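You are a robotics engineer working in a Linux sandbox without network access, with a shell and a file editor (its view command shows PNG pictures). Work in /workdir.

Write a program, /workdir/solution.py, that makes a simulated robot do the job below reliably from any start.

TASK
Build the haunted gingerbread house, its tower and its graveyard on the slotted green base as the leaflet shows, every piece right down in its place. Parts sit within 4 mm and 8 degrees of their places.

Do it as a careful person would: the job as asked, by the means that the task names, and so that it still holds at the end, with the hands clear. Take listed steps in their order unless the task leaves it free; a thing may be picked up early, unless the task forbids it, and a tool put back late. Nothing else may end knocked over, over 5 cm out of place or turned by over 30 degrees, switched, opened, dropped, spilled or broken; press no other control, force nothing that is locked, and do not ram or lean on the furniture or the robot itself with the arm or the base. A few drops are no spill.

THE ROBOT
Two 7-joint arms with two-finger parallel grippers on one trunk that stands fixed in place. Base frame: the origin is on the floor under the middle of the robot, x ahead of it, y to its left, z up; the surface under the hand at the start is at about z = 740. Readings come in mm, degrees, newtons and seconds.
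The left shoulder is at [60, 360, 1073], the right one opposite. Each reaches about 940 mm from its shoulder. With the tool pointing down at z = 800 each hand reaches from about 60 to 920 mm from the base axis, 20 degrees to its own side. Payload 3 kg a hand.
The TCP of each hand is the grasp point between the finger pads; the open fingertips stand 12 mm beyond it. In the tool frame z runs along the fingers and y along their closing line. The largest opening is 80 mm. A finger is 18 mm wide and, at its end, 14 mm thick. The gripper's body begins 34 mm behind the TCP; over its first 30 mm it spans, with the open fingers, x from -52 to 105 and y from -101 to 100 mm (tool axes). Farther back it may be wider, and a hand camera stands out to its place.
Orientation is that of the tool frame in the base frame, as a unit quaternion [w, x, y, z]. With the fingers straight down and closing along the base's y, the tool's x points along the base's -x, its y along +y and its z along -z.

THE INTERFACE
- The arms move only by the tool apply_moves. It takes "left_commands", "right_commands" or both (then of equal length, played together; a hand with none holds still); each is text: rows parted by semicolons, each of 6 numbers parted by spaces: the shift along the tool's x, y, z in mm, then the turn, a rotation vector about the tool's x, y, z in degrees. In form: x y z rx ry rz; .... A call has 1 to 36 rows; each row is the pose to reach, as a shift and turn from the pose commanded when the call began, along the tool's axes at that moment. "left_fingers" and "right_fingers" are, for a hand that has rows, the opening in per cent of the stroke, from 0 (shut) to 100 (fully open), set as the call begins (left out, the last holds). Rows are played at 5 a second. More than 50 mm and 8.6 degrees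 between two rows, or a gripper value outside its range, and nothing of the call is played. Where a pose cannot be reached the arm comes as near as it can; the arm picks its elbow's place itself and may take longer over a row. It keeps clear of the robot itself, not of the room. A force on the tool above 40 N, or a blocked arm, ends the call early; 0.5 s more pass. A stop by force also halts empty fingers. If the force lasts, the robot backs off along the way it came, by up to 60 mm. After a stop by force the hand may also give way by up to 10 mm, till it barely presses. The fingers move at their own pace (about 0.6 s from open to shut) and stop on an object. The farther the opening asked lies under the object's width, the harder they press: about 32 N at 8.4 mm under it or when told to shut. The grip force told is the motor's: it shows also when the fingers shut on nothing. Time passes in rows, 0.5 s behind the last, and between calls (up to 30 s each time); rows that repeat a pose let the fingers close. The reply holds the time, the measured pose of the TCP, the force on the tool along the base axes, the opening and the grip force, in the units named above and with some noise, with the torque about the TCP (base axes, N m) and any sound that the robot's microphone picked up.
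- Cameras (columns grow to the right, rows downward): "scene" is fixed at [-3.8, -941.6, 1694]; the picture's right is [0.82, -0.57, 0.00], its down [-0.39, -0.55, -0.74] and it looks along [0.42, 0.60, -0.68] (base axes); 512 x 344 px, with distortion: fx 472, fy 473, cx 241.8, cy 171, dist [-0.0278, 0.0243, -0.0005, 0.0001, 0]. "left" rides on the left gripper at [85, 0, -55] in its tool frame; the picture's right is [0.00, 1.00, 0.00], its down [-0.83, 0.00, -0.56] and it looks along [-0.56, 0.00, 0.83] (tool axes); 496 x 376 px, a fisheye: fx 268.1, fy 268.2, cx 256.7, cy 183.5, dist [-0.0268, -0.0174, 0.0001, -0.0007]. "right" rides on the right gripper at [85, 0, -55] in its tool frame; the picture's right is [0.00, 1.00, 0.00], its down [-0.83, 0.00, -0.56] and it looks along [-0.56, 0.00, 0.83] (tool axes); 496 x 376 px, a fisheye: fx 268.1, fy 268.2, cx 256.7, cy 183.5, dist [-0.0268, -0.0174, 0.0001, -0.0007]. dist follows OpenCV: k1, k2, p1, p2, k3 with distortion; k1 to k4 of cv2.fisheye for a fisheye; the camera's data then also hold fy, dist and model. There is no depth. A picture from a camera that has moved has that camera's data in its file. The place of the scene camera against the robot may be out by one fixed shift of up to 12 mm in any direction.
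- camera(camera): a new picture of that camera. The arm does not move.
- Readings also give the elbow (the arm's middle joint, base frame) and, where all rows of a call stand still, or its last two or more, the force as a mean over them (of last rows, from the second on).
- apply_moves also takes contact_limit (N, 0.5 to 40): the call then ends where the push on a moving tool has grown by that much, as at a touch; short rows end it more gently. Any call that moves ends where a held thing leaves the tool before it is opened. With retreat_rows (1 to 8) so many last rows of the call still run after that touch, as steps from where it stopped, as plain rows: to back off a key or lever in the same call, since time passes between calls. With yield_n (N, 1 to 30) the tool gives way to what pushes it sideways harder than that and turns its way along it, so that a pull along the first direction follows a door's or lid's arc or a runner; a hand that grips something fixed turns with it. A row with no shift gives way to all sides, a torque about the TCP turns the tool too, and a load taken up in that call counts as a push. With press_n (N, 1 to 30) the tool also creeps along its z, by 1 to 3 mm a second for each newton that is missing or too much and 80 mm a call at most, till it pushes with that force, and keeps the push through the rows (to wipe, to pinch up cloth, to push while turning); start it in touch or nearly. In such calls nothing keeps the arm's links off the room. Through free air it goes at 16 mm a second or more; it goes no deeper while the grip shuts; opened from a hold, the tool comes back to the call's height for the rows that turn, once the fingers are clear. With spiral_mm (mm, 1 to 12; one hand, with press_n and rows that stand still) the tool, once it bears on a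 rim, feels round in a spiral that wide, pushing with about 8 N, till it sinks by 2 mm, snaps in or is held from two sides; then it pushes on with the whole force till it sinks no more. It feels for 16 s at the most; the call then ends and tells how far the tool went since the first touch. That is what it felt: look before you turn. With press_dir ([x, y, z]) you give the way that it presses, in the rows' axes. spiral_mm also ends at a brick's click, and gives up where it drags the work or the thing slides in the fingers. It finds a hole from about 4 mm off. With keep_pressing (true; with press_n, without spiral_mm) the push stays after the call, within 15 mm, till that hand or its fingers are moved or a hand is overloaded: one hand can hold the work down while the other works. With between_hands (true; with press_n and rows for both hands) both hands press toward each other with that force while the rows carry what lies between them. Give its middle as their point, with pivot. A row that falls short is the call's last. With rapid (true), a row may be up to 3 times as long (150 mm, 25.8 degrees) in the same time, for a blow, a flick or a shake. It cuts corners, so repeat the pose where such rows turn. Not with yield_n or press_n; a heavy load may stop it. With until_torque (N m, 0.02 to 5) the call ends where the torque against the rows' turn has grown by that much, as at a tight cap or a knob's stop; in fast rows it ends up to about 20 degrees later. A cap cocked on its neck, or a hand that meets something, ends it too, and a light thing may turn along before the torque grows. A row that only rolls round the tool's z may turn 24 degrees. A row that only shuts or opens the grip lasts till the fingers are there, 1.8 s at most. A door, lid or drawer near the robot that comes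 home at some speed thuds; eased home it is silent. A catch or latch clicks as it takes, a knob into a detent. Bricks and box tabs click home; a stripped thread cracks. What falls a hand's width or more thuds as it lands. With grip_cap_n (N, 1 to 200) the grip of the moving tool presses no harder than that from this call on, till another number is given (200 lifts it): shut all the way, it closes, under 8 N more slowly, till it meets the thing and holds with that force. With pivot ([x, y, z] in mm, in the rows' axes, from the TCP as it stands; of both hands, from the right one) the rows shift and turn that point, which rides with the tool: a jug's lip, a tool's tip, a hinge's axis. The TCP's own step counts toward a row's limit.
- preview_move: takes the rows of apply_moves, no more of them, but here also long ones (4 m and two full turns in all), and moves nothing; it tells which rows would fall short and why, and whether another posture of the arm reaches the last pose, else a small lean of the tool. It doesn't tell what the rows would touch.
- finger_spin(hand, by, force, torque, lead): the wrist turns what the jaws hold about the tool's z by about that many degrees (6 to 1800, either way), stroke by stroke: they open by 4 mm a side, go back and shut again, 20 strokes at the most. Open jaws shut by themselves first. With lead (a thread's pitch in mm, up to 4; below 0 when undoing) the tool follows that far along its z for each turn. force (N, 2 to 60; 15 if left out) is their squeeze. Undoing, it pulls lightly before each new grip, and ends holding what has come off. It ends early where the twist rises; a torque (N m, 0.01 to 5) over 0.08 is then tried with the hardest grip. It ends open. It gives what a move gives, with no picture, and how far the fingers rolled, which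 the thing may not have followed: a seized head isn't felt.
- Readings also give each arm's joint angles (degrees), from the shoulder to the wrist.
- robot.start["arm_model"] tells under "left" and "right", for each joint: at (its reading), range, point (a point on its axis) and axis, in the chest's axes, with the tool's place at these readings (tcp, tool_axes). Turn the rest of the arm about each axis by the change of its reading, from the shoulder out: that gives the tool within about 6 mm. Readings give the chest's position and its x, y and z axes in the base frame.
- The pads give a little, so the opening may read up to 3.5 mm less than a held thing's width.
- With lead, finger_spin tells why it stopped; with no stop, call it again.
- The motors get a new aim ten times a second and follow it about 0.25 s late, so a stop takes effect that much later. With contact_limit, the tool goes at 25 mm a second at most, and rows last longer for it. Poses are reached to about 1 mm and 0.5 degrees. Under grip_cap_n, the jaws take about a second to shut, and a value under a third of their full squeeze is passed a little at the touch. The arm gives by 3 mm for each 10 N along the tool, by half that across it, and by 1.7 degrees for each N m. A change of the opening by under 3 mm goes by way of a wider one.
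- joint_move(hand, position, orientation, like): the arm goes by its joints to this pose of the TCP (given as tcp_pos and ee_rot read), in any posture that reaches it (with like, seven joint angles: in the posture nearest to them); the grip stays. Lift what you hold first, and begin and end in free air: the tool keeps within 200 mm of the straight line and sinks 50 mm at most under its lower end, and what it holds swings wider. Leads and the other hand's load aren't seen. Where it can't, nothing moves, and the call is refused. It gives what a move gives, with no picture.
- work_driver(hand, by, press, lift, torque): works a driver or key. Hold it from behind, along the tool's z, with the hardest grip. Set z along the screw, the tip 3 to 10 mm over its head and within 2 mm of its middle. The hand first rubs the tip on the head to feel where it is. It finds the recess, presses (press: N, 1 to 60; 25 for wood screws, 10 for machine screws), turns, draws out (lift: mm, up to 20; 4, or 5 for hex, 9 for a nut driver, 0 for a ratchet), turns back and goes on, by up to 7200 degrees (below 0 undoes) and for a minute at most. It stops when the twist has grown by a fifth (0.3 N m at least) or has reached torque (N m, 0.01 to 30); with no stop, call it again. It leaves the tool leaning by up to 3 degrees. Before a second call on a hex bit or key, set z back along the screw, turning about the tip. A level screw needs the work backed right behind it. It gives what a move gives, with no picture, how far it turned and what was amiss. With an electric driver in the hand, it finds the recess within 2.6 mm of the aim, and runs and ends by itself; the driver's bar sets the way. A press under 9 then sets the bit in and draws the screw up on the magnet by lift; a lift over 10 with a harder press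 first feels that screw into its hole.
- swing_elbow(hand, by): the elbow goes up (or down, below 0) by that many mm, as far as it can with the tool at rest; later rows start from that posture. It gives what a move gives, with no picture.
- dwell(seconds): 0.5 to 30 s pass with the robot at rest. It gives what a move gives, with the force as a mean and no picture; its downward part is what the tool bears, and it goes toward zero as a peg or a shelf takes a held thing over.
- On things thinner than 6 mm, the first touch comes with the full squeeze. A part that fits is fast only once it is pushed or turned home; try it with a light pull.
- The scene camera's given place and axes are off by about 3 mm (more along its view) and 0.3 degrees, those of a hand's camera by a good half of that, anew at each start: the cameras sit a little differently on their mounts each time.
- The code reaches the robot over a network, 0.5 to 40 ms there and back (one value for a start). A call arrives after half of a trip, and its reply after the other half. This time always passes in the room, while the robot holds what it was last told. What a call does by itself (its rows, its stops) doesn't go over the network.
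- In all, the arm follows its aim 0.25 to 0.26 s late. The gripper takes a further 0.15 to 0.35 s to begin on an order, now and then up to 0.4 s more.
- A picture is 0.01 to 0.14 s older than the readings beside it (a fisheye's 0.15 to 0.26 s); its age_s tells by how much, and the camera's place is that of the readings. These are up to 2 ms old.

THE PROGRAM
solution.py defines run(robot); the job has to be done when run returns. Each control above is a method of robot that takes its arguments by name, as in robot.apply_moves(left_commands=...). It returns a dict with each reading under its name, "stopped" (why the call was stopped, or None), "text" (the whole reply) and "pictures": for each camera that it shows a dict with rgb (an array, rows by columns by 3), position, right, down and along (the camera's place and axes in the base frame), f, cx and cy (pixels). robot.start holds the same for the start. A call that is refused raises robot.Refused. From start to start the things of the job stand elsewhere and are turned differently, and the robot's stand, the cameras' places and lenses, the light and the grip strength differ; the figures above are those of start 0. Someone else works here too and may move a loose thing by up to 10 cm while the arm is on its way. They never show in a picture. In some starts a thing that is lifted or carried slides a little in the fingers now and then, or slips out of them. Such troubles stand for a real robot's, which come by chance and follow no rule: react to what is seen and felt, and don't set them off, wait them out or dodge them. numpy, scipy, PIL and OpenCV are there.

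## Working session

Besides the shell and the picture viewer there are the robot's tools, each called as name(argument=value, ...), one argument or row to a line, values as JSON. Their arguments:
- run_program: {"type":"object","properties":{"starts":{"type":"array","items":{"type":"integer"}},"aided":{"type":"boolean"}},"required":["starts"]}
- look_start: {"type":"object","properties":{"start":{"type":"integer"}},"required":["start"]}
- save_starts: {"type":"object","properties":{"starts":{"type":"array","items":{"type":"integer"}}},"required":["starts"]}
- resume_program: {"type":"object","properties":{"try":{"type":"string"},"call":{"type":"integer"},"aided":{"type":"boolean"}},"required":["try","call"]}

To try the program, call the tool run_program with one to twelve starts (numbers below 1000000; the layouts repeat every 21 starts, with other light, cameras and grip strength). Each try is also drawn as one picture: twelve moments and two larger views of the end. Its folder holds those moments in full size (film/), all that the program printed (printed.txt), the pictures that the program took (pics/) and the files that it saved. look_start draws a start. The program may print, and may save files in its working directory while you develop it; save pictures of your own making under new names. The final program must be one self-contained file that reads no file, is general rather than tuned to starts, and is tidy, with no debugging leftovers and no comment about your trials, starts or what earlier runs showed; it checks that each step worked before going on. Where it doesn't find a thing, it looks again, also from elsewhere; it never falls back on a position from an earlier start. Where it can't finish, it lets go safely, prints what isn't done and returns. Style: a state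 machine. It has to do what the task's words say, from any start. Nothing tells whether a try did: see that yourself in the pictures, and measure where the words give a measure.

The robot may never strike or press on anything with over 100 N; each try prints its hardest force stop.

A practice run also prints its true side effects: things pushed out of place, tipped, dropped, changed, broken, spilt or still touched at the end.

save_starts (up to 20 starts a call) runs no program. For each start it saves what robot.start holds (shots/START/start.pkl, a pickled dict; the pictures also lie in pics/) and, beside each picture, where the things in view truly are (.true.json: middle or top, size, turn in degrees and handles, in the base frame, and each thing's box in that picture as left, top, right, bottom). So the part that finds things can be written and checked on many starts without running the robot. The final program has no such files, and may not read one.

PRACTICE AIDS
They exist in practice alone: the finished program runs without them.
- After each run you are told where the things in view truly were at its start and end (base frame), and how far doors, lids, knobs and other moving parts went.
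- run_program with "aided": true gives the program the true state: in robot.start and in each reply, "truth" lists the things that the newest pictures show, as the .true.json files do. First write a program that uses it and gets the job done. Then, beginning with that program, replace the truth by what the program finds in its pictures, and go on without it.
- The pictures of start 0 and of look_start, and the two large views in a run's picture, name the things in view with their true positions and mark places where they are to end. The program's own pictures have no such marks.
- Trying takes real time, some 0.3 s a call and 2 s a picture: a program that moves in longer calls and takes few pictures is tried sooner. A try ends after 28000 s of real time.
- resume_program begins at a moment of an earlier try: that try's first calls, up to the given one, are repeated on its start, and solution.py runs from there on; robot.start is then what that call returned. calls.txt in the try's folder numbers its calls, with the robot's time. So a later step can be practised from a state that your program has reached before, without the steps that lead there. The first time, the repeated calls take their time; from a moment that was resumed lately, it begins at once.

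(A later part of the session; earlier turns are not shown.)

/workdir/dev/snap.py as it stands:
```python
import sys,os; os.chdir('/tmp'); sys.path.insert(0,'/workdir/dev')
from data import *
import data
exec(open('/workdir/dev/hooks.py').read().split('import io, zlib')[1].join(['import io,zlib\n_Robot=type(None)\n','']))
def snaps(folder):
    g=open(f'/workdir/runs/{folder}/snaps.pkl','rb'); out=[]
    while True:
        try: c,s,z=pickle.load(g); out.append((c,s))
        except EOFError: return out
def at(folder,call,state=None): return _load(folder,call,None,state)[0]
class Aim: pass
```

```bash
cd /workdir/dev; cat src/80_eyes.py src/40_world.py
```

```text
# ----------------------------------------------------------------------------------------------
# Looking
# ----------------------------------------------------------------------------------------------

# The right hand's stops for a survey, in the bench's frame (x, y, z, heading); the left's are their mirror images.
SURVEY_STOPS = ((90, -130, 255, -10), (420, -110, 255, 15), (300, 20, 255, 0), (130, 0, 200, 80), (-40, 0, 180, -50))
# Poses of a camera that looks at the origin from one unit away.
OUTLOOKS = np.array([turn(z=heading) @ turn(x=-90 - rise) @ shift(z=-1) @ turn(z=roll)
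                     for heading, rise, roll in product(range(0, 360, 20), (22, 38, 55, 75), (180, 135, 225, 90, 270))])
SEARCH_ORDER = ("roof", "spire", "wide drum", "slim drum", "chimney", "pumpkin", "window gable", "door gable",
                "side wall", "tree", "fence", "gravestone", "ghost")
LIKELY, CLEAR = 0.45, 0.35


class Eyes:
    """Takes pictures with the hands' cameras and keeps the world in step with them."""

    def __init__(self, body):
        self.body, self.world = body, body.world
        self.cameras, self.calibrated = {hand: Camera() for hand in HANDS}, False

    def grippers(self, *hands):
        return [(gripper_shape(round(self.body.gap(hand))), self.body.tool(hand)) for hand in hands]

    def look(self, *hands):
        """New views, one from each of these hands, brought into line with the base and the bench."""
        body = self.body
        body.rest()
        pictures = [body.robot.camera(camera=hand)["pictures"][hand] for hand in hands]
        body.drifts.update({hand: np.eye(4) for hand in hands})
        body.place_loads()
        views = [View(picture, self.cameras[hand], self.grippers(*HANDS)) for hand, picture in zip(hands, pictures)]
        if self.calibrated:
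            self.align(views, [self.world.base, self.world.bench], (4.5, 3, 2, 1.5))
        return views

    def align(self, views, grounds, reaches, across=0.6, heading=0.15):
        """Fits new views and these grounds to each other, and notes the drifts of the hands that took them."""
        guesses = [level_guess(ground, ground.pose, across, heading=heading) for ground in grounds]
        fit(views, guesses, self.world.seen(), reaches, drifting=True)
        for guess in guesses:
            self.world.put_ground(guess.thing, guess.pose)
        for hand, view in product(HANDS, views):
            if view.camera is self.cameras[hand]:
                self.body.drifts[hand] = view.given @ view.drift @ inverse(view.given)
        for view in views:
            view.grippers = self.grippers(*HANDS)
        self.body.place_loads()

    def lens(self, hand):
        return self.body.tool(hand) @ LENS

    def outlook(self, hand, spots, distances, others, taken):
        """The cost and the posture of this hand's best view of these spots (places and normals) past the
        other things. It is to look along none of the lines of sight already taken."""
        body, arm, (at, normals) = self.body, self.body.arms[hand], spots
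        lenses = np.tile(OUTLOOKS, (len(distances), 1, 1, 1))
        lenses[..., :3, 3] = at.mean(0) + lenses[..., :3, 3] * np.reshape(distances, (-1, 1, 1))
        lenses = lenses.reshape(-1, 4, 4)
        tools = lenses @ inverse(LENS)
        joints, costs = arm.solve(tools)
        costs += (angle_between(tools[:, :3, 2], -UP) / 60) ** 2 + np.linalg.norm(lenses[:, :3, 3] - at.mean(0), axis=1) / 90
        costs += np.linalg.norm((joints - body.joints(hand)) * JOINT_WEIGHTS, axis=1) / 120
        costs += sum(5 * (lenses[:, :3, 2] @ sight).clip(-1 if body.loads[OTHER[hand]] else 0, 1) ** 2 for sight in taken)
        balls = body.balls(OTHER[hand]) if body.loads[OTHER[hand]] else body.arms[OTHER[hand]].trunk
        screens = screens_of(others) + (self.grippers(OTHER[hand]) if body.loads[OTHER[hand]] else [])
        live = np.nonzero(np.isfinite(costs))[0]
        live = live[body.room_along(hand, joints[live], body.terrain(), balls, (STROKE, 40)) > 14]
        eyes, which = np.unique(lenses[live, :3, 3].round(), axis=0, return_inverse=True)
        shown = np.array([dot(unit(eye - at), normals).clip(0, 0.6) @ in_sight(eye, at, screens) for eye in eyes])
        if not shown.any():
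            return np.inf, None
        costs = costs[live] + 6 * (1 - shown[which.ravel()] / shown.max())
        return costs.min(), joints[live[costs.argmin()]]

    def move_to_see(self, hands, thing, taken=(), distances=(170, 240, 330), spots=None):
        """Brings the best placed of these hands to where its camera sees the thing, or these spots of it,
        well. Returns that hand, or None."""
        spots = telling_spots(thing.shape, 40) if spots is None else spots
        spots = carry(thing.pose, spots["at"]), spots["normal"] @ thing.pose[:3, :3].T
        outlooks = {hand: self.outlook(hand, spots, distances, self.world.seen(thing), taken) for hand in hands}
        hand = min(hands, key=lambda hand: outlooks[hand][0])
        if outlooks[hand][1] is None:
            return None
        try:
            self.body.travel(hand, outlooks[hand][1], STROKE if self.body.gap(hand) < STROKE - 5 else None)
        except Setback as setback:
            print(f"looking: {setback}")
            return None
        return hand

    def look_closely(self, thing, views=(), **options):
        """A close view of the thing, if one can be had, from a side that these views do not show it from."""
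        taken = [unit(thing.middle - view.eye) for view in views]
        hand = self.move_to_see(HANDS, thing, taken, **options)
        return self.look(hand) if hand else []

    def find_ground(self, thing, views, seeds=1):
        """Searches the views for the base, the bench or the leaflet. Returns whether it was found."""
        search = Search(views, self.world, thing)
        found = search.best(search.seeds(seeds))
        if found is None or found.worth < CLEAR:
            return False
        if thing.pose is None or thing is self.world.leaflet:
            thing.pose = found.pose
        else:
            self.world.put_ground(thing, found.pose)
        return True

    def shows(self, ground, views):
        verdict = judge(views, ground.shape, ground.pose, self.world.seen(ground))
        return verdict.edges > 0.55 or verdict.seen < 150

    def follow_ground(self, ground, views):
        """Fits new views to the base or the bench alone, searching for it if it has moved. Returns whether they show it."""
        self.align(views, [ground], (2, 1.5))
        if not self.shows(ground, views):
            self.align(views, [ground], (12, 8, 5, 3, 1.5), 10, 4)
        if not self.shows(ground, views) and self.find_ground(ground, views):
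            self.align(views, [ground], (4.5, 3, 2, 1.5), 3, 1)
        return self.shows(ground, views)

    def calibrate(self, views):
        """Fits the base, the bench, the cameras' mounts and the views' drifts together."""
        world = self.world
        guesses = [level_guess(ground, ground.pose) for ground in (world.base, world.bench)]
        fit(views, guesses, world.seen(), (6, 4, 3, 2, 1.5), True, list(self.cameras.values()))
        for guess in guesses:
            world.put_ground(guess.thing, guess.pose)
        self.calibrated = True

    def first_sight(self):
        """Finds the base and the bench roughly, from where the hands are or else from above the table."""
        world, body = self.world, self.body
        views = self.look(*HANDS)
        for ahead, aside in ((0, 0), (150, 100), (150, -150)):
            if all(thing.pose is not None or self.find_ground(thing, views) for thing in (world.base, world.bench)):
                return
            for hand, arm in body.arms.items():
                above = shift(430 + ahead, (1 + aside / 360) * arm.shoulder[1] / 1.5, 1120) @ DOWN
                body.travel(hand, arm.solve(above[None])[0][0])
                views += self.look(hand)
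        raise Setback("the base or its mat is not to be seen")

    def survey_views(self, aside):
        """Views of the whole bench, from stops that are moved aside by so much."""
        views = []
        for hand, side in zip(HANDS, (-1, 1)):
            stops = [shift(side * (x + aside), y - abs(aside), z) @ turn(z=90 + side * heading) for x, y, z, heading in SURVEY_STOPS]
            postures, strains = self.body.arms[hand].solve(self.world.bench.pose @ np.array(stops) @ DOWN)
            for joints in postures[np.isfinite(strains)]:
                self.body.travel(hand, joints, STROKE if self.body.gap(hand) < STROKE - 5 else None)
                views += self.look(hand)
            self.body.park(hand)
        return views

    def take(self, part, found):
        """Notes a sighting. The heading that marks gave before stays, unless this sighting shows them as well."""
        part.pose, part.seated, part.doubt = found.pose, found.lie is Lie.SEATED, int(found.lie is not Lie.SEATED)
        if found.faced >= min(part.faced, WELL_FACED):
            part.pose, part.faced = found.pose @ found.spin, found.faced

    def confirm(self, part, views, at_least=0):
        """Fits the part to the views near where it was. Returns whether they show it there, or else less of its
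        outline than they would have to at least (pixels) for that to be told."""
        found = Search(views, self.world, part).near(seatings(part.kind, part.pose) if part.seated else [part.pose], part.seated)
        if found.worth > LIKELY:
            self.take(part, found)
        return found.worth > LIKELY or found.verdict.seen < at_least

    def search(self, part, views, seeds=None):
        """Searches the views for the part, all over or near the seeds, and where it was. Returns whether it was found."""
        last = [] if part.pose is None else [part.pose]
        part.pose, part.seated, part.faced = None, False, 0.0
        search = Search(views, self.world, part)
        seeds = search.seeds(5 if part.name == "ghost" or part.fallen else 3, last) if seeds is None else seeds
        found = search.best(seeds, last)
        if found is not None and found.worth > LIKELY:
            self.take(part, found)
        return part.pose is not None

    def make_sure(self, part, views):
        """Takes close views of a part that a search has found, until they agree with the search."""
        close = []
        for _ in range(4):
            before = part.pose
            close += self.look_closely(part, close)
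            if not self.search(part, views + close, None if part.name == "ghost" else [part.middle]):
                if not self.search(part, views + close):
                    return
            same = np.linalg.norm(carry(before, part.shape.middle) - part.middle) < 6
            if same and angle_between(before[:3, 2], part.pose[:3, 2]) < 12:
                break
        self.find_face(part, close)

    def find_face(self, part, views):
        """Looks at a part that has one face from where that face may be, until it is seen well."""
        views = list(views)
        for _ in range(4):
            if part.kind.faces > 1 or part.faced > WELL_FACED:
                return
            close = self.look_closely(part, views[-1:] * (not part.faced), spots=part.kind.marks)
            views, part.faced = views + close, 0.0
            if not close or not self.confirm(part, views):
                return

    def survey(self, aside):
        """Looks the whole bench over and finds the parts that are not in their places yet."""
        world = self.world
        if world.bench.pose is None or world.base.pose is None:
            self.first_sight()
        views = self.survey_views(aside)
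        if not (self.find_ground(world.base, views) and self.find_ground(world.bench, views)):
            raise Setback("the base or its mat is not to be seen")
        self.calibrate(views)
        self.find_ground(world.leaflet, views, 3)
        spare = sorted(world.spare_parts(), key=lambda part: SEARCH_ORDER.index(part.name))
        for part in spare:
            racks = [socket for socket in world.sockets(part) if socket.on == "bench" and socket.kind == part.name]
            if part.pose is None and part.kind.sides == 2 and racks:
                part.pose, part.seated = world.goal(racks[0]), True
        doubted = [part for part in spare if part.pose is None or not self.confirm(part, views)]
        for part in doubted:
            part.pose = None
        for part in [part for part in doubted if self.search(part, views)]:
            self.make_sure(part, views)
        for part in doubted:
            part.fallen |= part.pose is None

    def find_again(self, part):
        """Looks for a part around where it was last known to be. Returns whether it was found."""
        views = []
        for _ in range(2):
            views += self.look_closely(part, views, distances=(300,))
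        last = part.pose
        for ground in (self.world.bench, self.world.base):
            if not self.shows(ground, views):
                self.follow_ground(ground, views)
        if views and self.search(part, views):
            self.make_sure(part, views)
        return part.pose is not None and part.pose is not last

    def measure_load(self, hand, views):
        """Fits the part in this hand to the views. Returns whether they show it there."""
        part, in_tool = self.body.loads[hand]
        tool, others, best = self.body.tool(hand), self.world.seen(part), (0, None)
        frame, cocking = tool @ shift(z=PAD_Z), 0.25 if self.body.gap(hand) < 10 else 1.2
        for x, z, swing in product((0, -5, 5), (0, 5), (0, -12, 12)):
            first = frame @ shift(x, 0, z) @ turn(y=swing) @ inverse(frame) @ tool @ in_tool
            loose = 1 if x or z or swing else 0.4
            guess = Guess(part, first, frame, (3 * loose, 0.6, 3 * loose, cocking, 8 * loose, cocking))
            fit(views, [guess], others, (4, 3, 2, 1.5))
            edges = judge(views, part.shape, guess.pose, others).edges - 0.1 * (loose - 0.4)
            best = max(best, (edges, guess.pose), key=lambda found: found[0])
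            if best[0] > 0.75:
                break
        if best[0] < CLEAR:
            return False
        part.pose = best[1]
        spin, faced, _ = read_marks(views, part.kind, part.pose, others)
        if part.kind.faces > 1 and faced > min(part.faced, WELL_FACED):
            part.pose, part.faced = part.pose @ spin, faced
        self.body.loads[hand] = part, inverse(tool) @ part.pose
        return True

    def measure_seat(self, part, goal, views):
        """Fits a part that should be seated at the goal, from further sides if these views do not show it
        sitting right. Returns whether it does sit right, or None if it is not to be seen there."""
        views = list(views)
        for more in (True, True, False):
            search = Search(views, self.world, part)
            found = search.near(seatings(part.kind, goal), True)
            raised = search.near([shift(z=rise) @ goal for rise in (5, PEG)], True)
            found = raised if raised.worth > found.worth + 0.1 else found
            right = np.linalg.norm(carry(found.pose, part.shape.middle) - carry(goal, part.shape.middle)) < 3
            right &= angle_between(found.pose[:3, 2], UP) < 4
            close = [] if (right and found.worth > 0.6) or not more else self.look_closely(part, views[-2:])
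            if not close:
                break
            views += close
        if found.worth < LIKELY:
            return None
        self.take(part, found)
        return right
# ----------------------------------------------------------------------------------------------
# What is on the table
# ----------------------------------------------------------------------------------------------

@dataclass(eq=False)
class Thing:
    """Something on the table. Its pose is None while it has not been seen, and doubt is how far
    that pose may be out. A seated part has its tab or peg in a slot or hole; faced is how
    clearly its marks have been seen; a fallen part may lie anyhow. What is no part always stands at
    its level. Misgrips are the tool's poses at which it could not be picked up, and stopovers
    counts how often it has been let go short of its place."""
    name: str
    shape: Shape
    kind: Kind = None
    pose: np.ndarray = None
    doubt: float = 0.0
    seated: bool = False
    level: float = None
    faced: float = 0.0
    fallen: bool = False
    misgrips: list = field(default_factory=list)
    stopovers: int = 0

    @property
    def middle(self):
        return carry(self.pose, self.shape.middle)


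def laid_on(heights, points, poses):
    """The poses moved up or down until one of the points, given in their frames, touches these heights."""
    points, poses = carry(poses, points), poses.copy()
    poses[..., 2, 3] += (heights(points) - points[..., 2]).max(-1)
    return poses


class World:
    def __init__(self):
        self.base, self.bench = Thing("base", BASE, level=BASE_Z), Thing("bench", BENCH, level=RACK_Z)
        self.leaflet = Thing("leaflet", LEAFLET, doubt=4, level=TABLE_Z)
        self.places = leaflet_places()
        self.racks = [Place(0, name, shift(x, y), "bench") for name, x, y in RACK_SLOTS + RACK_HOLES]
        self.parts = [Thing(place.kind, KINDS[place.kind].shape, KINDS[place.kind]) for place in self.places]

    def seen(self, *but):
        things = [self.base, self.bench, self.leaflet] + self.parts
        return [thing for thing in things if thing.pose is not None and thing not in but]

    def copy(self):
        things = [self.base, self.bench, self.leaflet] + self.parts
        return deepcopy(self, {id(fixed): fixed for thing in things for fixed in (thing.shape, thing.kind)})

    def open_places(self):
        return [place for place in self.places if place.part is None]

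    def spare_parts(self, kind=None):
        """The parts, of this kind if one is named, that are not yet in a place of the leaflet."""
        return [part for part in self.parts
                if kind in (None, part.name) and all(place.part is not part for place in self.places)]

    def fill(self, place, part):
        """Notes that the part stands in this place, where it has been seen but upright and right down."""
        goal = self.goal(place)
        heading = yaw_of(part.pose)
        if part.kind.sides != ROUND and part.kind.peg:
            heading = yaw_of(goal) + 360 / part.kind.sides * round((heading - yaw_of(goal)) * part.kind.sides / 360)
        place.part, part.pose = part, shift(*part.pose[:2, 3], goal[2, 3]) @ turn(z=heading)

    def reopen(self, part):
        for place in self.places:
            if place.part is part:
                place.part = None

    def below(self, place):
        """The place of the part that bears this one, if a part does."""
        return next((other for other in self.places if other.kind == place.on), None)

    def bears(self, place):
        """Whether a part has been put on or over the part of this place."""
        return any(other.part and (other.on == place.kind or (other.kind == "roof" and place.step < other.step))
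                   for other in self.places)

    def ground(self, place):
        """The base or the bench, whichever bears this place."""
        return self.base if place.step else self.bench

    def goal(self, place):
        """The pose that the part of this place is to have, as things stand now."""
        below = self.below(place)
        if below is None:
            return self.ground(place).pose @ place.pose
        goal = self.goal(below) @ place.pose
        if below.part is not None:
            goal[:2, 3] = (below.part.pose @ place.pose)[:2, 3]
            if place.on == "roof":
                goal = goal @ turn(z=(yaw_of(below.part.pose) - yaw_of(goal) + 45) % 90 - 45)
        return goal

    def floor(self, points):
        """The height of the table, mat, rack or base under each point."""
        height = np.full(points.shape[:-1], TABLE_Z)
        for slab in (self.bench, self.base):
            for solid in slab.shape.solids if slab.pose is not None else ():
                local, low, high = carry(inverse(slab.pose), points), solid.corners.min(0), solid.corners.max(0)
                over = ((local[..., :2] > low[:2]) & (local[..., :2] < high[:2])).all(-1)
                height[over] = np.maximum(height[over], slab.pose[2, 3] + high[2])
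        return height

    def laid_down(self, shape, poses):
        return laid_on(self.floor, shape.corners, poses)

    def sockets(self, part):
        """The free slots and holes of the racks and the base in which the part can stand."""
        others = [other.pose[:3, 3] for other in self.seen(part) if other.kind]
        return [place for place in self.racks + self.places
                if place.on in ("base", "bench") and part.kind.fits(KINDS[place.kind].peg)
                and all(np.linalg.norm(other - self.goal(place)[:3, 3]) > 20 for other in others)]

    def borne_by(self, ground):
        """The parts that are seated on the base, or those on the bench."""
        seated = [part for part in self.seen() if part.seated]
        over = [np.abs(carry(inverse(self.base.pose), part.pose[:3, 3])) < BASE.corners.max(0) for part in seated]
        return [part for part, (x, y, _) in zip(seated, over) if (x and y) == (ground is self.base)]

    def put_ground(self, ground, pose):
        """Gives the base or the bench a new pose; what is seated on it goes along."""
        for part in self.borne_by(ground):
            part.pose = pose @ inverse(ground.pose) @ part.pose
        ground.pose = pose


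@lru_cache(maxsize=64)
def heights_of(shape, pose_bytes, doubt):
    """The shape's top as seen from above, on a millimetre grid, and that grid's first corner."""
    pose = np.frombuffer(pose_bytes).reshape(4, 4)
    corners, ceiling = carry(pose, shape.corners)[:, :2], 2000.0
    low, high = np.floor(corners.min(0) - doubt).astype(int), np.ceil(corners.max(0) + doubt).astype(int) + 1
    grid = np.mgrid[low[0]:high[0], low[1]:high[1]].reshape(2, -1).T
    eyes = carry(inverse(pose), np.column_stack([grid, np.full(len(grid), ceiling)]))
    depth = np.min([solid.entry(eyes, -pose[2:3, :3]) for solid in shape.solids], axis=0)
    heights = np.maximum(ceiling - depth, 0).reshape(high - low).astype(np.float32)
    return cv2.dilate(heights, cv2.getStructuringElement(cv2.MORPH_ELLIPSE, (2 * doubt + 1,) * 2)), low


class Terrain:
    """The heights of the table and of these things on it, to keep the robot clear of them."""
    CORNER, CELLS, MARGINS = np.array([200, -850]), np.array([1050, 1600]), (0, 1, 2, 3, 5, 7, 10, 14, 20)

    def __init__(self, things):
        heights = np.full(self.CELLS, 4 * TABLE_Z, np.int16)
        for thing in things:
            patch, low = heights_of(thing.shape, thing.pose.tobytes(), round(thing.doubt))
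            (x, y), (width, depth) = np.clip(low - self.CORNER, 0, self.CELLS - patch.shape), patch.shape
            heights[x:x + width, y:y + depth] = np.maximum(heights[x:x + width, y:y + depth], 4 * patch)
        self.layers = [heights]
        for margin in range(1, self.MARGINS[-1] + 1):
            heights = cv2.dilate(heights, cv2.getStructuringElement(cv2.MORPH_CROSS if margin % 2 else cv2.MORPH_RECT, (3, 3)))
            if margin in self.MARGINS:
                self.layers.append(heights)

    def cells(self, points):
        return tuple(np.moveaxis(np.clip(np.rint(points[..., :2] - self.CORNER).astype(int), 0, self.CELLS - 1), -1, 0))

    def heights(self, points):
        return self.layers[0][self.cells(points)] / 4

    def room(self, points):
        """For each set of points (the last two axes), its distance from the terrain, up to 20 mm."""
        sets = points.reshape(-1, *points.shape[-2:])
        which, number = np.nonzero(sets[..., 2] < self.layers[0].max() / 4 + self.MARGINS[-1])
        near = sets[which, number]
        x, y = self.cells(near)
        each, doubtful = np.full(len(near), -np.inf), np.arange(len(near))
        for margin, layer in zip(self.MARGINS[::-1], self.layers[::-1]):
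            doubtful = doubtful[each[doubtful] < margin]
            above = near[doubtful, 2] - layer[x[doubtful], y[doubtful]] / 4
            each[doubtful] = np.maximum(each[doubtful], np.minimum(margin, above))
        room = np.full(len(sets), float(self.MARGINS[-1]))
        np.minimum.at(room, which, each)
        return room.reshape(points.shape[:-2])

    def finger_room(self, tools, gaps):
        finger = FINGER_SKIN + np.multiply.outer(np.broadcast_to(gaps, len(tools)) / 2, (0, 1, 0))[:, None]
        return self.room(carry(tools, np.concatenate([finger, finger * MIRROR], 1)))

    def arm_room(self, tools, balls):
        """The room around the hand, less its fingers, and around the arm."""
        under = (balls[:, :, None, :3] + balls[:, :, None, 3:] * UNDERSIDE).reshape(-1, balls.shape[1] * len(UNDERSIDE), 3)
        return np.min([self.room(carry(tools, PALM_SKIN)) - 3.5, self.room(carry(tools, WRIST_SKIN)) - 7,
                       self.room(under) - 5], axis=0)


UNDERSIDE = np.vstack([[(0, 0, -1)]] + [np.column_stack([circle(np.cos(dip), 10), np.full(10, -np.sin(dip))])
                                        for dip in (0, 0.5, 1)])


# ----------------------------------------------------------------------------------------------
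# How to take hold of a part and where to put it
# ----------------------------------------------------------------------------------------------

@dataclass
class Stances:
    """An arm at a part in one pose, for every grasp (by side and number): the tool's pose, the
    posture, and the cost and the fingers' opening for picking the part up and for letting it go."""
    tools: np.ndarray
    joints: np.ndarray
    pick_cost: np.ndarray
    pick_opening: np.ndarray
    put_cost: np.ndarray
    put_opening: np.ndarray


def crowding(room):
    """The cost of having so little room."""
    return np.where(room > 0.4, (np.maximum(0, 7 - room) / 3.5) ** 2, np.inf)


def taking_costs(kind, grasp, width):
    """The cost of each grasp (by side and number) for taking a part over from a hand that holds it with this one."""
    grasps = grasps_of(kind)
    tools = inverse(grasp) @ grasps.tools
    angles = angle_between(tools[..., :3, 2], UP)
    costs = np.where((angles > 70) & (angles < 170), grasps.costs / 2 + (np.maximum(0, angles - 120) / 40) ** 2, np.inf)
    live = np.isfinite(costs)
    costs[live] += crowding(gripper_gaps(width, tools[live], np.broadcast_to(grasps.widths, live.shape)[live]) - 2)
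    return costs


@cache
def passing_costs(kind):
    """The taking costs for each grasp of the kind's first side."""
    grasps = grasps_of(kind)
    return np.array([taking_costs(kind, *grasp) + cost / 2 for *grasp, cost in zip(grasps.tools[0], grasps.widths, grasps.costs)])


def stances(terrain, arm, grasps, pose, seated):
    tools, sides = (pose @ grasps.tools).reshape(-1, 4, 4), len(grasps.tools)
    widths = np.tile(grasps.widths, sides)
    lean = angle_between(tools[:, :3, 2], -UP)
    cost = np.where(lean < 86, np.tile(grasps.costs, sides) / 2 + (lean / 55) ** 2 + (np.maximum(0, lean - 62) / 10) ** 2, np.inf)
    if not seated:
        slant = np.degrees(np.arcsin(np.abs(tools[:, 2, 1]).clip(0, 1)))
        cost += np.where(slant < 30, (slant / 12) ** 2, np.inf)
    joints, room = np.zeros((len(tools), 7)), np.zeros(len(tools))
    live = np.isfinite(cost)
    joints[live], strain = arm.solve(tools[live])
    cost[live] += np.maximum(strain, arm.solve(shift(z=APPROACH) @ tools[live], joints[live])[1])
    live = np.isfinite(cost)
    balls = arm.balls(joints[live])
    room[live] = np.minimum(terrain.arm_room(tools[live], balls), terrain.arm_room(tools[live] @ shift(z=-APPROACH), balls))
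    live &= room > 0
    live[live] = ball_gap(arm.all_balls(joints[live]), arm.rival) > 45
    tables = []
    for slacks in (((18, 0), (11, 0.4), (7, 1.2)), ((10, 0), (6, 0.3), (3.5, 0.8))):
        costs = np.full((len(slacks), len(tools)), np.inf)
        openings = np.minimum(STROKE, widths + np.array(slacks)[:, :1])
        for n, (_, price) in enumerate(slacks):
            rooms = [terrain.finger_room(tools[live] @ shift(z=-back), gaps[live]) + 1.5
                     for back, gaps in ((0, widths), (0, openings[n]), (APPROACH / 2, openings[n]))]
            tight = np.where(np.min(rooms, axis=0) > 2, np.min(rooms + [room[live]], axis=0), 0)
            costs[n, live] = cost[live] + price + crowding(tight)
        tables += [costs.min(0), openings[costs.argmin(0), np.arange(len(tools))]]
    return Stances(*(table.reshape(sides, -1, *table.shape[1:]) for table in [tools, joints] + tables))
```

```bash
cd /workdir/dev; cat src/90_builder.py; cat s4.py; cat fb.py
```

```text
# ----------------------------------------------------------------------------------------------
# The job
# ----------------------------------------------------------------------------------------------

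class State(Enum):
    SURVEY = auto()
    PLAN = auto()
    FIND = auto()
    PICK = auto()
    DRAW = auto()
    LIFT = auto()
    CARRY = auto()
    HAND_OVER = auto()
    INSERT = auto()
    CHECK = auto()
    INSPECT = auto()
    RECOVER = auto()
    FINISH = auto()
    DONE = auto()


# Where a part may wait to be measured, in the frame of its goal.
HOVERS = [(x, y, z) for z in (22, 36, 60, 100) for x, y in ((0, 0), (0, 8), (0, -8), (8, 0), (-8, 0))]
TOUCH, PRESS = 6.0, 9.0
PATIENCE, MOST_STEPS = 3, 90


class Builder:
    """The state machine. Each state is a method that returns the next one."""

    def __init__(self, robot):
        self.world = World()
        self.body = Body(robot, self.world)
        self.eyes = Eyes(self.body)
        self.leg = self.origin = self.trusted = None
        self.path, self.early, self.barred, self.counts = [], [], [], Counter()

    def run(self):
        state = State.SURVEY
        while state is not State.DONE:
            if self.count(len(self.world.open_places())) > MOST_STEPS:
                state = State.FINISH
            try:
                state = getattr(self, state.name.lower())()
            except (Setback, self.body.robot.Refused) as setback:
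                print(f"{state.name.lower()}: {setback}")
                state = State.DONE if state is State.FINISH else State.RECOVER
        for place in self.world.open_places():
            print(f"not done: step {place.step}, {place.kind}")

    def count(self, event):
        """Counts an event and returns how often it has now happened."""
        self.counts[event] += 1
        return self.counts[event]

    def survey(self):
        """Finds everything, and the way along which the base has to be drawn, if it has."""
        world = self.world
        self.eyes.survey((-40, 0, 40)[self.count("survey") % 3])
        if any(part.pose is None for part in world.parts) and self.count(("missing", len(world.open_places()))) == 1:
            return State.SURVEY
        self.path = base_path(world, self.body.arms) if world.places[1].part is None and self.counts["draw"] < 3 else []
        self.early = None
        return State.PLAN

    def plan(self):
        """Chooses the next leg: a part that is in the way, the base, or the leaflet's next part."""
        world, arms = self.world, self.body.arms
        if not world.open_places():
            return State.INSPECT
        if self.early is None:
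            self.early = swept_parts(world, self.path) if self.path else shut_in(world, arms)
        while self.early:
            part = self.early[0]
            self.leg = part.pose is not None and self.count(part) < 6 and Ways(world, arms, part).leg_aside()
            if self.leg:
                return State.PICK
            self.early.remove(part)
        if self.path and world.places[0].part:
            self.leg = handle_leg(world, arms, world.places[0], self.path)
            if self.leg:
                return State.PICK
            self.path = []
        self.leg = best_leg(world, arms, world.open_places()[0])
        if self.leg:
            return State.PICK
        return State.SURVEY if self.count(("no way", world.open_places()[0])) < 4 else State.FINISH

    def find(self):
        """Looks for a part that is not where it was thought to be."""
        part, self.early, before = self.leg.part, None, self.leg.part.middle
        self.world.reopen(part)
        if self.eyes.find_again(part):
            self.trusted = part if np.linalg.norm(part.middle - before) < 4 else None
            return State.PLAN
        part.pose, part.fallen = None, True
        return State.SURVEY

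    def pick(self):
        """Checks from close by where the part is, and grips it."""
        body, leg = self.body, self.leg
        hand, part, planned = leg.hand, leg.part, leg.part.pose
        hover = planned @ leg.grasp @ shift(z=-APPROACH)
        body.park(OTHER[hand])
        part.misgrips.append(planned @ leg.grasp)
        body.travel(hand, body.arms[hand].solve(hover[None], leg.joints[None])[0][0], leg.opening)
        part.misgrips.pop()
        if not self.eyes.confirm(part, self.eyes.look(hand)) and part is not self.trusted:
            return State.FIND
        distance, angle = apart(planned @ leg.grasp, part.pose @ leg.grasp)
        if distance > 5 or angle > 10:
            return State.PLAN
        tool, self.trusted = part.pose @ leg.grasp, None
        met = self.reach_for(tool)
        if not met:
            body.fingers(hand, 0)
        if met or not -5 < body.gap(hand) - leg.width < 3:
            print(f"pick: the fingers {'met something at' if met else 'did not close on'} the {part.name}")
            part.misgrips.append(tool)
            part.fallen = not part.seated
            body.fingers(hand, leg.opening)
            body.slide(hand, hover, 15)
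            return State.FIND
        offset = twisted(twist_of(inverse(tool) @ body.tool(hand)) * (1, 0, 1, 0, 1, 0))
        body.loads[hand], self.barred, self.counts["setback"] = (part, inverse(leg.grasp @ offset)), [], 0
        return State.DRAW if self.path and leg.place.part is part else State.LIFT

    def reach_for(self, tool):
        """Brings the open fingers to this pose, or by touch to just above the floor if they are to be that
        low. Returns why they were stopped before, if they were."""
        body, hand = self.body, self.leg.hand
        low = Terrain([self.world.bench, self.world.base]).finger_room(tool[None], self.leg.opening)[0] < 2.5
        met = body.slide(hand, tool @ shift(z=-28), 15) or body.slide(hand, shift(z=2 * low) @ tool, 5, contact_limit=TOUCH)
        if met:
            return met
        body.settle(hand, shift(z=2 * low) @ tool, 0.7)
        if low and body.slide(hand, shift(z=-3) @ tool, 1, contact_limit=2):
            body.slide(hand, shift(z=0.6) @ body.tool(hand))
        return None

    def draw(self):
        """Draws the base along its path by the side wall in the hand."""
        body, world, hand = self.body, self.world, self.leg.hand
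        handle = inverse(world.base.pose) @ body.tool(hand)
        self.count("draw")
        stopped = body.play(hand, [pose @ handle for pose in self.path], contact_limit=20)
        reached = body.tool(hand) @ inverse(handle)
        world.put_ground(world.base, shift(*reached[:2, 3], BASE_Z) @ turn(z=yaw_of(reached)))
        self.let_go(self.leg.opening)
        world.reopen(self.leg.part)
        if stopped:
            print(f"draw: the base did not go all the way: {stopped}")
        return State.SURVEY

    def lift(self):
        """Lifts the gripped part clear."""
        body, hand, part = self.body, self.leg.hand, self.leg.part
        self.origin = Place(0, part.name, inverse(self.world.bench.pose) @ part.pose, "bench", part.seated)
        part.seated, part.doubt = False, 0
        part.misgrips.append(body.tool(hand))
        body.play(hand, [shift(z=z) @ body.tool(hand) for z in (4, 10, 20, APPROACH)])
        self.keep_hold()
        part.misgrips, part.fallen = [], False
        return State.CARRY

    def holds(self):
        """Whether the leg's part is in the fingers."""
        self.body.place_loads()
        return self.body.gap(self.leg.hand) > 3

    def keep_hold(self):
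        if not self.holds():
            raise Setback(f"the {self.leg.part.name} has left the fingers")

    def goal(self):
        return self.world.goal(self.leg.place) @ self.leg.part.kind.twist(self.leg.twist)

    def take_aim(self):
        """Chooses how the part is let go as it now sits in the fingers, and another place if that has become hard."""
        ways, last, due = WaysOn(self.body, self.leg, self.barred), self.leg, self.world.open_places()[0]
        leg = last.place.on != "air" and ways.leg(last.place, None, heading_costs(last.part) if last.place is due else last.later)
        if not leg or leg.cost > last.cost + 5:
            leg = cheapest([leg, ways.first_leg(due) if due.kind == last.part.name else None]) or ways.leg_aside()
        leg = leg or cheapest([ways.leg(self.origin, None, 0)])
        if not leg:
            raise Setback(f"there is nowhere to put the {last.part.name} as it is held")
        self.leg = leg

    def hover_posture(self):
        """A posture that holds the part over its goal, with some room around it."""
        body, hand, goal = self.body, self.leg.hand, self.goal()
        level = turn(z=yaw_of(goal))[:3, :3]
        tools = np.array([shift(*(level @ hover)) @ goal @ inverse(body.loads[hand][1]) for hover in HOVERS])
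        postures, strains = body.arms[hand].solve(tools, np.tile(self.leg.joints, (len(tools), 1)))
        rooms = body.room_along(hand, postures, body.terrain(), body.arms[OTHER[hand]].trunk, [self.leg.width])
        return postures[np.where(np.isfinite(strains), np.minimum(rooms, 5), -np.inf).argmax()]

    def carry(self):
        """Brings the part over its goal, where both cameras measure the one against the other."""
        body, eyes, hand, part = self.body, self.eyes, self.leg.hand, self.leg.part
        self.take_aim()
        body.travel(hand, self.leg.joints if self.leg.next else self.hover_posture())
        self.keep_hold()
        watcher = eyes.move_to_see([OTHER[hand]], part, [unit(part.middle - eyes.lens(each)[:3, 3])
                                                         for each in (HANDS if self.counts["setback"] else [hand])])
        views = eyes.look(hand, *[watcher] * bool(watcher))
        self.keep_hold()
        ground, below = self.world.ground(self.leg.place), self.world.below(self.leg.place)
        if not eyes.follow_ground(ground, views):
            raise Setback(f"the {ground.name} is not where it was")
        if below and not eyes.confirm(below.part, views, 150):
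            if self.counts["setback"] >= PATIENCE - 1:
                self.world.reopen(below.part)
            raise Setback(f"the {below.kind} is not in its place")
        if not eyes.measure_load(hand, views) and not self.counts["setback"]:
            raise Setback(f"the {part.name} does not show in the fingers")
        self.take_aim()
        goal = self.goal()
        aside, angle = np.linalg.norm((goal - part.pose)[:2, 3]), apart(goal, part.pose)[1]
        if self.leg.next:
            return State.HAND_OVER
        return State.INSERT if aside < 14 and angle < 12 else State.CARRY

    def hand_over(self):
        """Holds the part out for the other hand, and lets go once that has closed on it."""
        body, part, giving, taking = self.body, self.leg.part, self.leg, self.leg.next
        body.travel(giving.hand, giving.joints)
        self.keep_hold()
        body.travel(taking.hand, taking.joints, taking.opening)
        tool = part.pose @ taking.grasp
        met = body.slide(taking.hand, tool @ shift(z=-APPROACH), 30) or body.slide(taking.hand, tool, 5, contact_limit=TOUCH)
        if not met:
            body.fingers(taking.hand, 0)
        if met or not -5 < body.gap(taking.hand) - taking.width < 3:
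            body.fingers(taking.hand, taking.opening)
            body.slide(taking.hand, tool @ shift(z=-STAND_OFF), 15)
            raise Setback(f"the {taking.hand} hand did not get hold of the {part.name}")
        self.let_go(giving.opening, STAND_OFF)
        self.leg, part.stopovers = taking, part.stopovers + 1
        body.loads[taking.hand] = part, inverse(taking.grasp)
        return State.CARRY

    def insert(self):
        """Lowers the part until it touches; if it is not down yet, presses and feels for the socket."""
        body, hand, part, socket = self.body, self.leg.hand, self.leg.part, self.leg.place.socket
        tool = self.goal() @ inverse(body.loads[hand][1])
        hover, above = body.tool(hand), shift(z=PEG + 3) @ tool

        def height():
            return body.tool(hand)[2, 3] - tool[2, 3]

        def press(**options):
            down = body.tool(hand)[:3, :3].T @ -UP
            body.play(hand, [body.tool(hand)], press_n=PRESS, press_dir=down.round(4).tolist(), **options)

        stopped = body.slide(hand, shift(z=max(height(), PEG + 6)) @ tool, 5, contact_limit=TOUCH)
        stopped = stopped or body.slide(hand, above, 4, contact_limit=TOUCH)
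        if not stopped:
            body.settle(hand, above, 0.3)
            body.slide(hand, shift(z=-4) @ tool, 2, contact_limit=TOUCH if socket else 3)
        self.keep_hold()
        if socket and PEG / 2 < height() < PEG + 4:
            press(spiral_mm=4)
        if socket and 2 < height() < PEG / 2:
            press()
        self.keep_hold()
        short = height()
        if short > PEG / 2:
            body.slide(hand, shift(z=hover[2, 3] - body.tool(hand)[2, 3]) @ body.tool(hand), 8)
            raise Setback(f"the {part.name} stopped {short:.0f} mm short")
        self.let_go(self.leg.opening)
        part.seated = socket
        return State.CHECK

    def let_go(self, opening, away=APPROACH):
        body, hand = self.body, self.leg.hand
        body.fingers(hand, opening)
        body.loads[hand] = None
        body.play(hand, [body.tool(hand) @ shift(z=-back) for back in (4, 12, 24, *np.arange(APPROACH, away + 1, 22))])

    def check(self):
        """Looks whether the part that was let go sits right; only then is its place filled."""
        eyes, part, place = self.eyes, self.leg.part, self.leg.place
        if place is not self.world.open_places()[0]:
            part.stopovers, self.early = part.stopovers + 1, None
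        if not place.socket:
            part.doubt = 2
            return State.PLAN
        views = eyes.look(*[hand for hand in HANDS if hand == self.leg.hand or not self.body.is_parked(hand)])
        eyes.follow_ground(self.world.ground(place), views)
        right = eyes.measure_seat(part, self.goal(), views)
        if right is None:
            part.fallen = True
            return State.FIND
        if not right:
            print(f"check: the {part.name} does not sit right")
        elif place is self.world.open_places()[0] and place.kind == part.name and self.faces_right(part, place):
            self.world.fill(place, part)
        return State.PLAN

    def faces_right(self, part, place):
        """Whether a part with one face looks the way that the leaflet shows, or can be turned no better."""
        if part.kind.faces > 1:
            return True
        part.faced = 0.0
        self.eyes.find_face(part, [])
        return part.faced < FACED or self.count("face") > 3 or apart(part.pose, self.world.goal(place))[1] < 6

    def inspect(self):
        """Looks the finished work over. A part that no longer sits right is placed again."""
        world, eyes, views = self.world, self.eyes, []
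        for _ in range(3):
            views += eyes.look_closely(world.base, views, distances=(300, 380))
        eyes.follow_ground(world.base, views)
        for place in world.places[::-1]:
            part = place.part
            verdict = judge(views, part.shape, part.pose, world.seen(part))
            if verdict.edges > LIKELY or verdict.seen < 100 or world.bears(place):
                continue
            if not eyes.measure_seat(part, part.pose, views):
                print(f"inspect: the {part.name} no longer sits right")
                world.reopen(part)
        return State.PLAN if world.open_places() and self.count("inspect") < 3 else State.FINISH

    def recover(self):
        """After a setback: goes on with the part if it is still held, else looks for it or at everything."""
        body = self.body
        body.rest()
        if not any(body.loads.values()):
            return State.SURVEY
        if self.holds() and self.count("setback") < 3 * PATIENCE:
            self.barred += [self.leg.place] * (self.counts["setback"] % PATIENCE == 0)
            return State.CARRY
        part = self.leg.part
        self.set_down()
        part.pose, part.doubt, part.fallen = self.world.laid_down(part.shape, part.pose), 15, True
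        return State.FIND

    def set_down(self):
        """Lowers what is still in the fingers until it touches, and lets go."""
        body, hand = self.body, self.leg.hand
        if self.holds():
            body.slide(hand, shift(z=-300) @ body.tool(hand), 5, contact_limit=3)
            body.place_loads()
            self.let_go(min(STROKE, body.gap(hand) + 10))
        else:
            body.loads[hand] = None
            body.fingers(hand, 12)

    def finish(self):
        """Lets go and takes the hands away."""
        if any(self.body.loads.values()):
            self.set_down()
        for hand in HANDS:
            self.body.park(hand)
        return State.DONE


def run(robot):
    Builder(robot).run()
from data import *
class B: pass
LOOSE=['roof','spire','wide drum','slim drum','chimney','pumpkin','ghost']
for s in map(int,sys.argv[1:]):
    V,w0=staged(s); w=World(); w.base.pose,w.bench.pose,w.leaflet.pose=w0.base.pose,w0.bench.pose,w0.leaflet.pose
    E=Eyes.__new__(Eyes); E.world=w; out=[]; t0=time.time()
    for p,q in zip(w.parts,w0.parts):
        if p.name not in LOOSE: p.pose,p.seated=q.pose,True
    low=min((Search(V,w,p).near(seatings(p.kind,p.pose),True).worth,p.name) for p in w.parts if p.pose is not None)
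    for n in LOOSE:
        p,q=part(w,n),part(w0,n); S=Search(V,w,p); F=sorted([f for sd in S.seeds(5 if n=='ghost' else 3) for f in S.sightings(sd)],key=lambda f:-f.worth)
        f=F[0]; p.pose=f.pose; p.seated=f.lie is Lie.SEATED
        g=next((g for g in F if np.linalg.norm(carry(g.pose,p.shape.middle)-p.middle)>20),None)
        d=np.linalg.norm(p.middle-q.middle); a=angle_between(p.pose[:3,2],q.pose[:3,2])
        out.append(f"{n[:4]} {100*f.worth:.0f}"+(f"/{100*g.worth:.0f}" if g and g.worth>.4 else '')+(f" **{d:.0f}mm {a:.0f}deg" if d>2.5 or a>7 else ''))
    print(s,f'{time.time()-t0:.0f}s low {low[1][:4]} {low[0]:.2f}',' | '.join(out),flush=True)
from cases import *
import snap
def setup(n):
    f,name,ps,at=CASES[n]; r=Run(f)
    c=max(c for c,s in snap.snaps(f) if s=='FIND' and snap._load(f,c,None,s)[2][1]<ps[0])
    b=snap.at(f,c,'FIND'); V=[r.view(p) for p in ps]
    return b,b.leg.part,V,np.array(at,float)
if __name__=='__main__':
    ims=[]
    for n in map(int,sys.argv[2:]):
        b,part,V,at=setup(n); w=b.world; part.pose=None; part.seated=False; part.fallen=True; k=int(sys.argv[1]); t=time.time()
        S=Search(V[:k],w,part); seeds=S.seeds(5,[shift(*at)@shift(30,30)]); s=S.best(seeds)
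        print(n,part.name,'seeds off',[int(np.linalg.norm((s-at)[:2])) for s in seeds],f'{time.time()-t:.0f}s',end=' ')
        print(s.lie.name[:4],carry(s.pose,part.shape.middle).round(),'tilt %.0f face %.0f'%(angle_between(s.pose[:3,2],UP),angle_between(s.pose[:3,1],UP)),'w%.2f e%.2f fill%.2f ar%.2f n%.0f'%(s.worth,s.verdict.edges,s.fill,s.verdict.around,s.verdict.seen),flush=True)
        part.pose=s.pose
        for v in V[:2]:
            c,r=v.pixels(at),85*v.scale(at); ims.append(text(cv2.resize(overlay(v,[part],115/r,(c[0]-r,c[1]-r,c[0]+r,c[1]+r),w.seen()),(230,230)),f'{n} w{s.worth:.2f}'))
    grid(ims,6)
```

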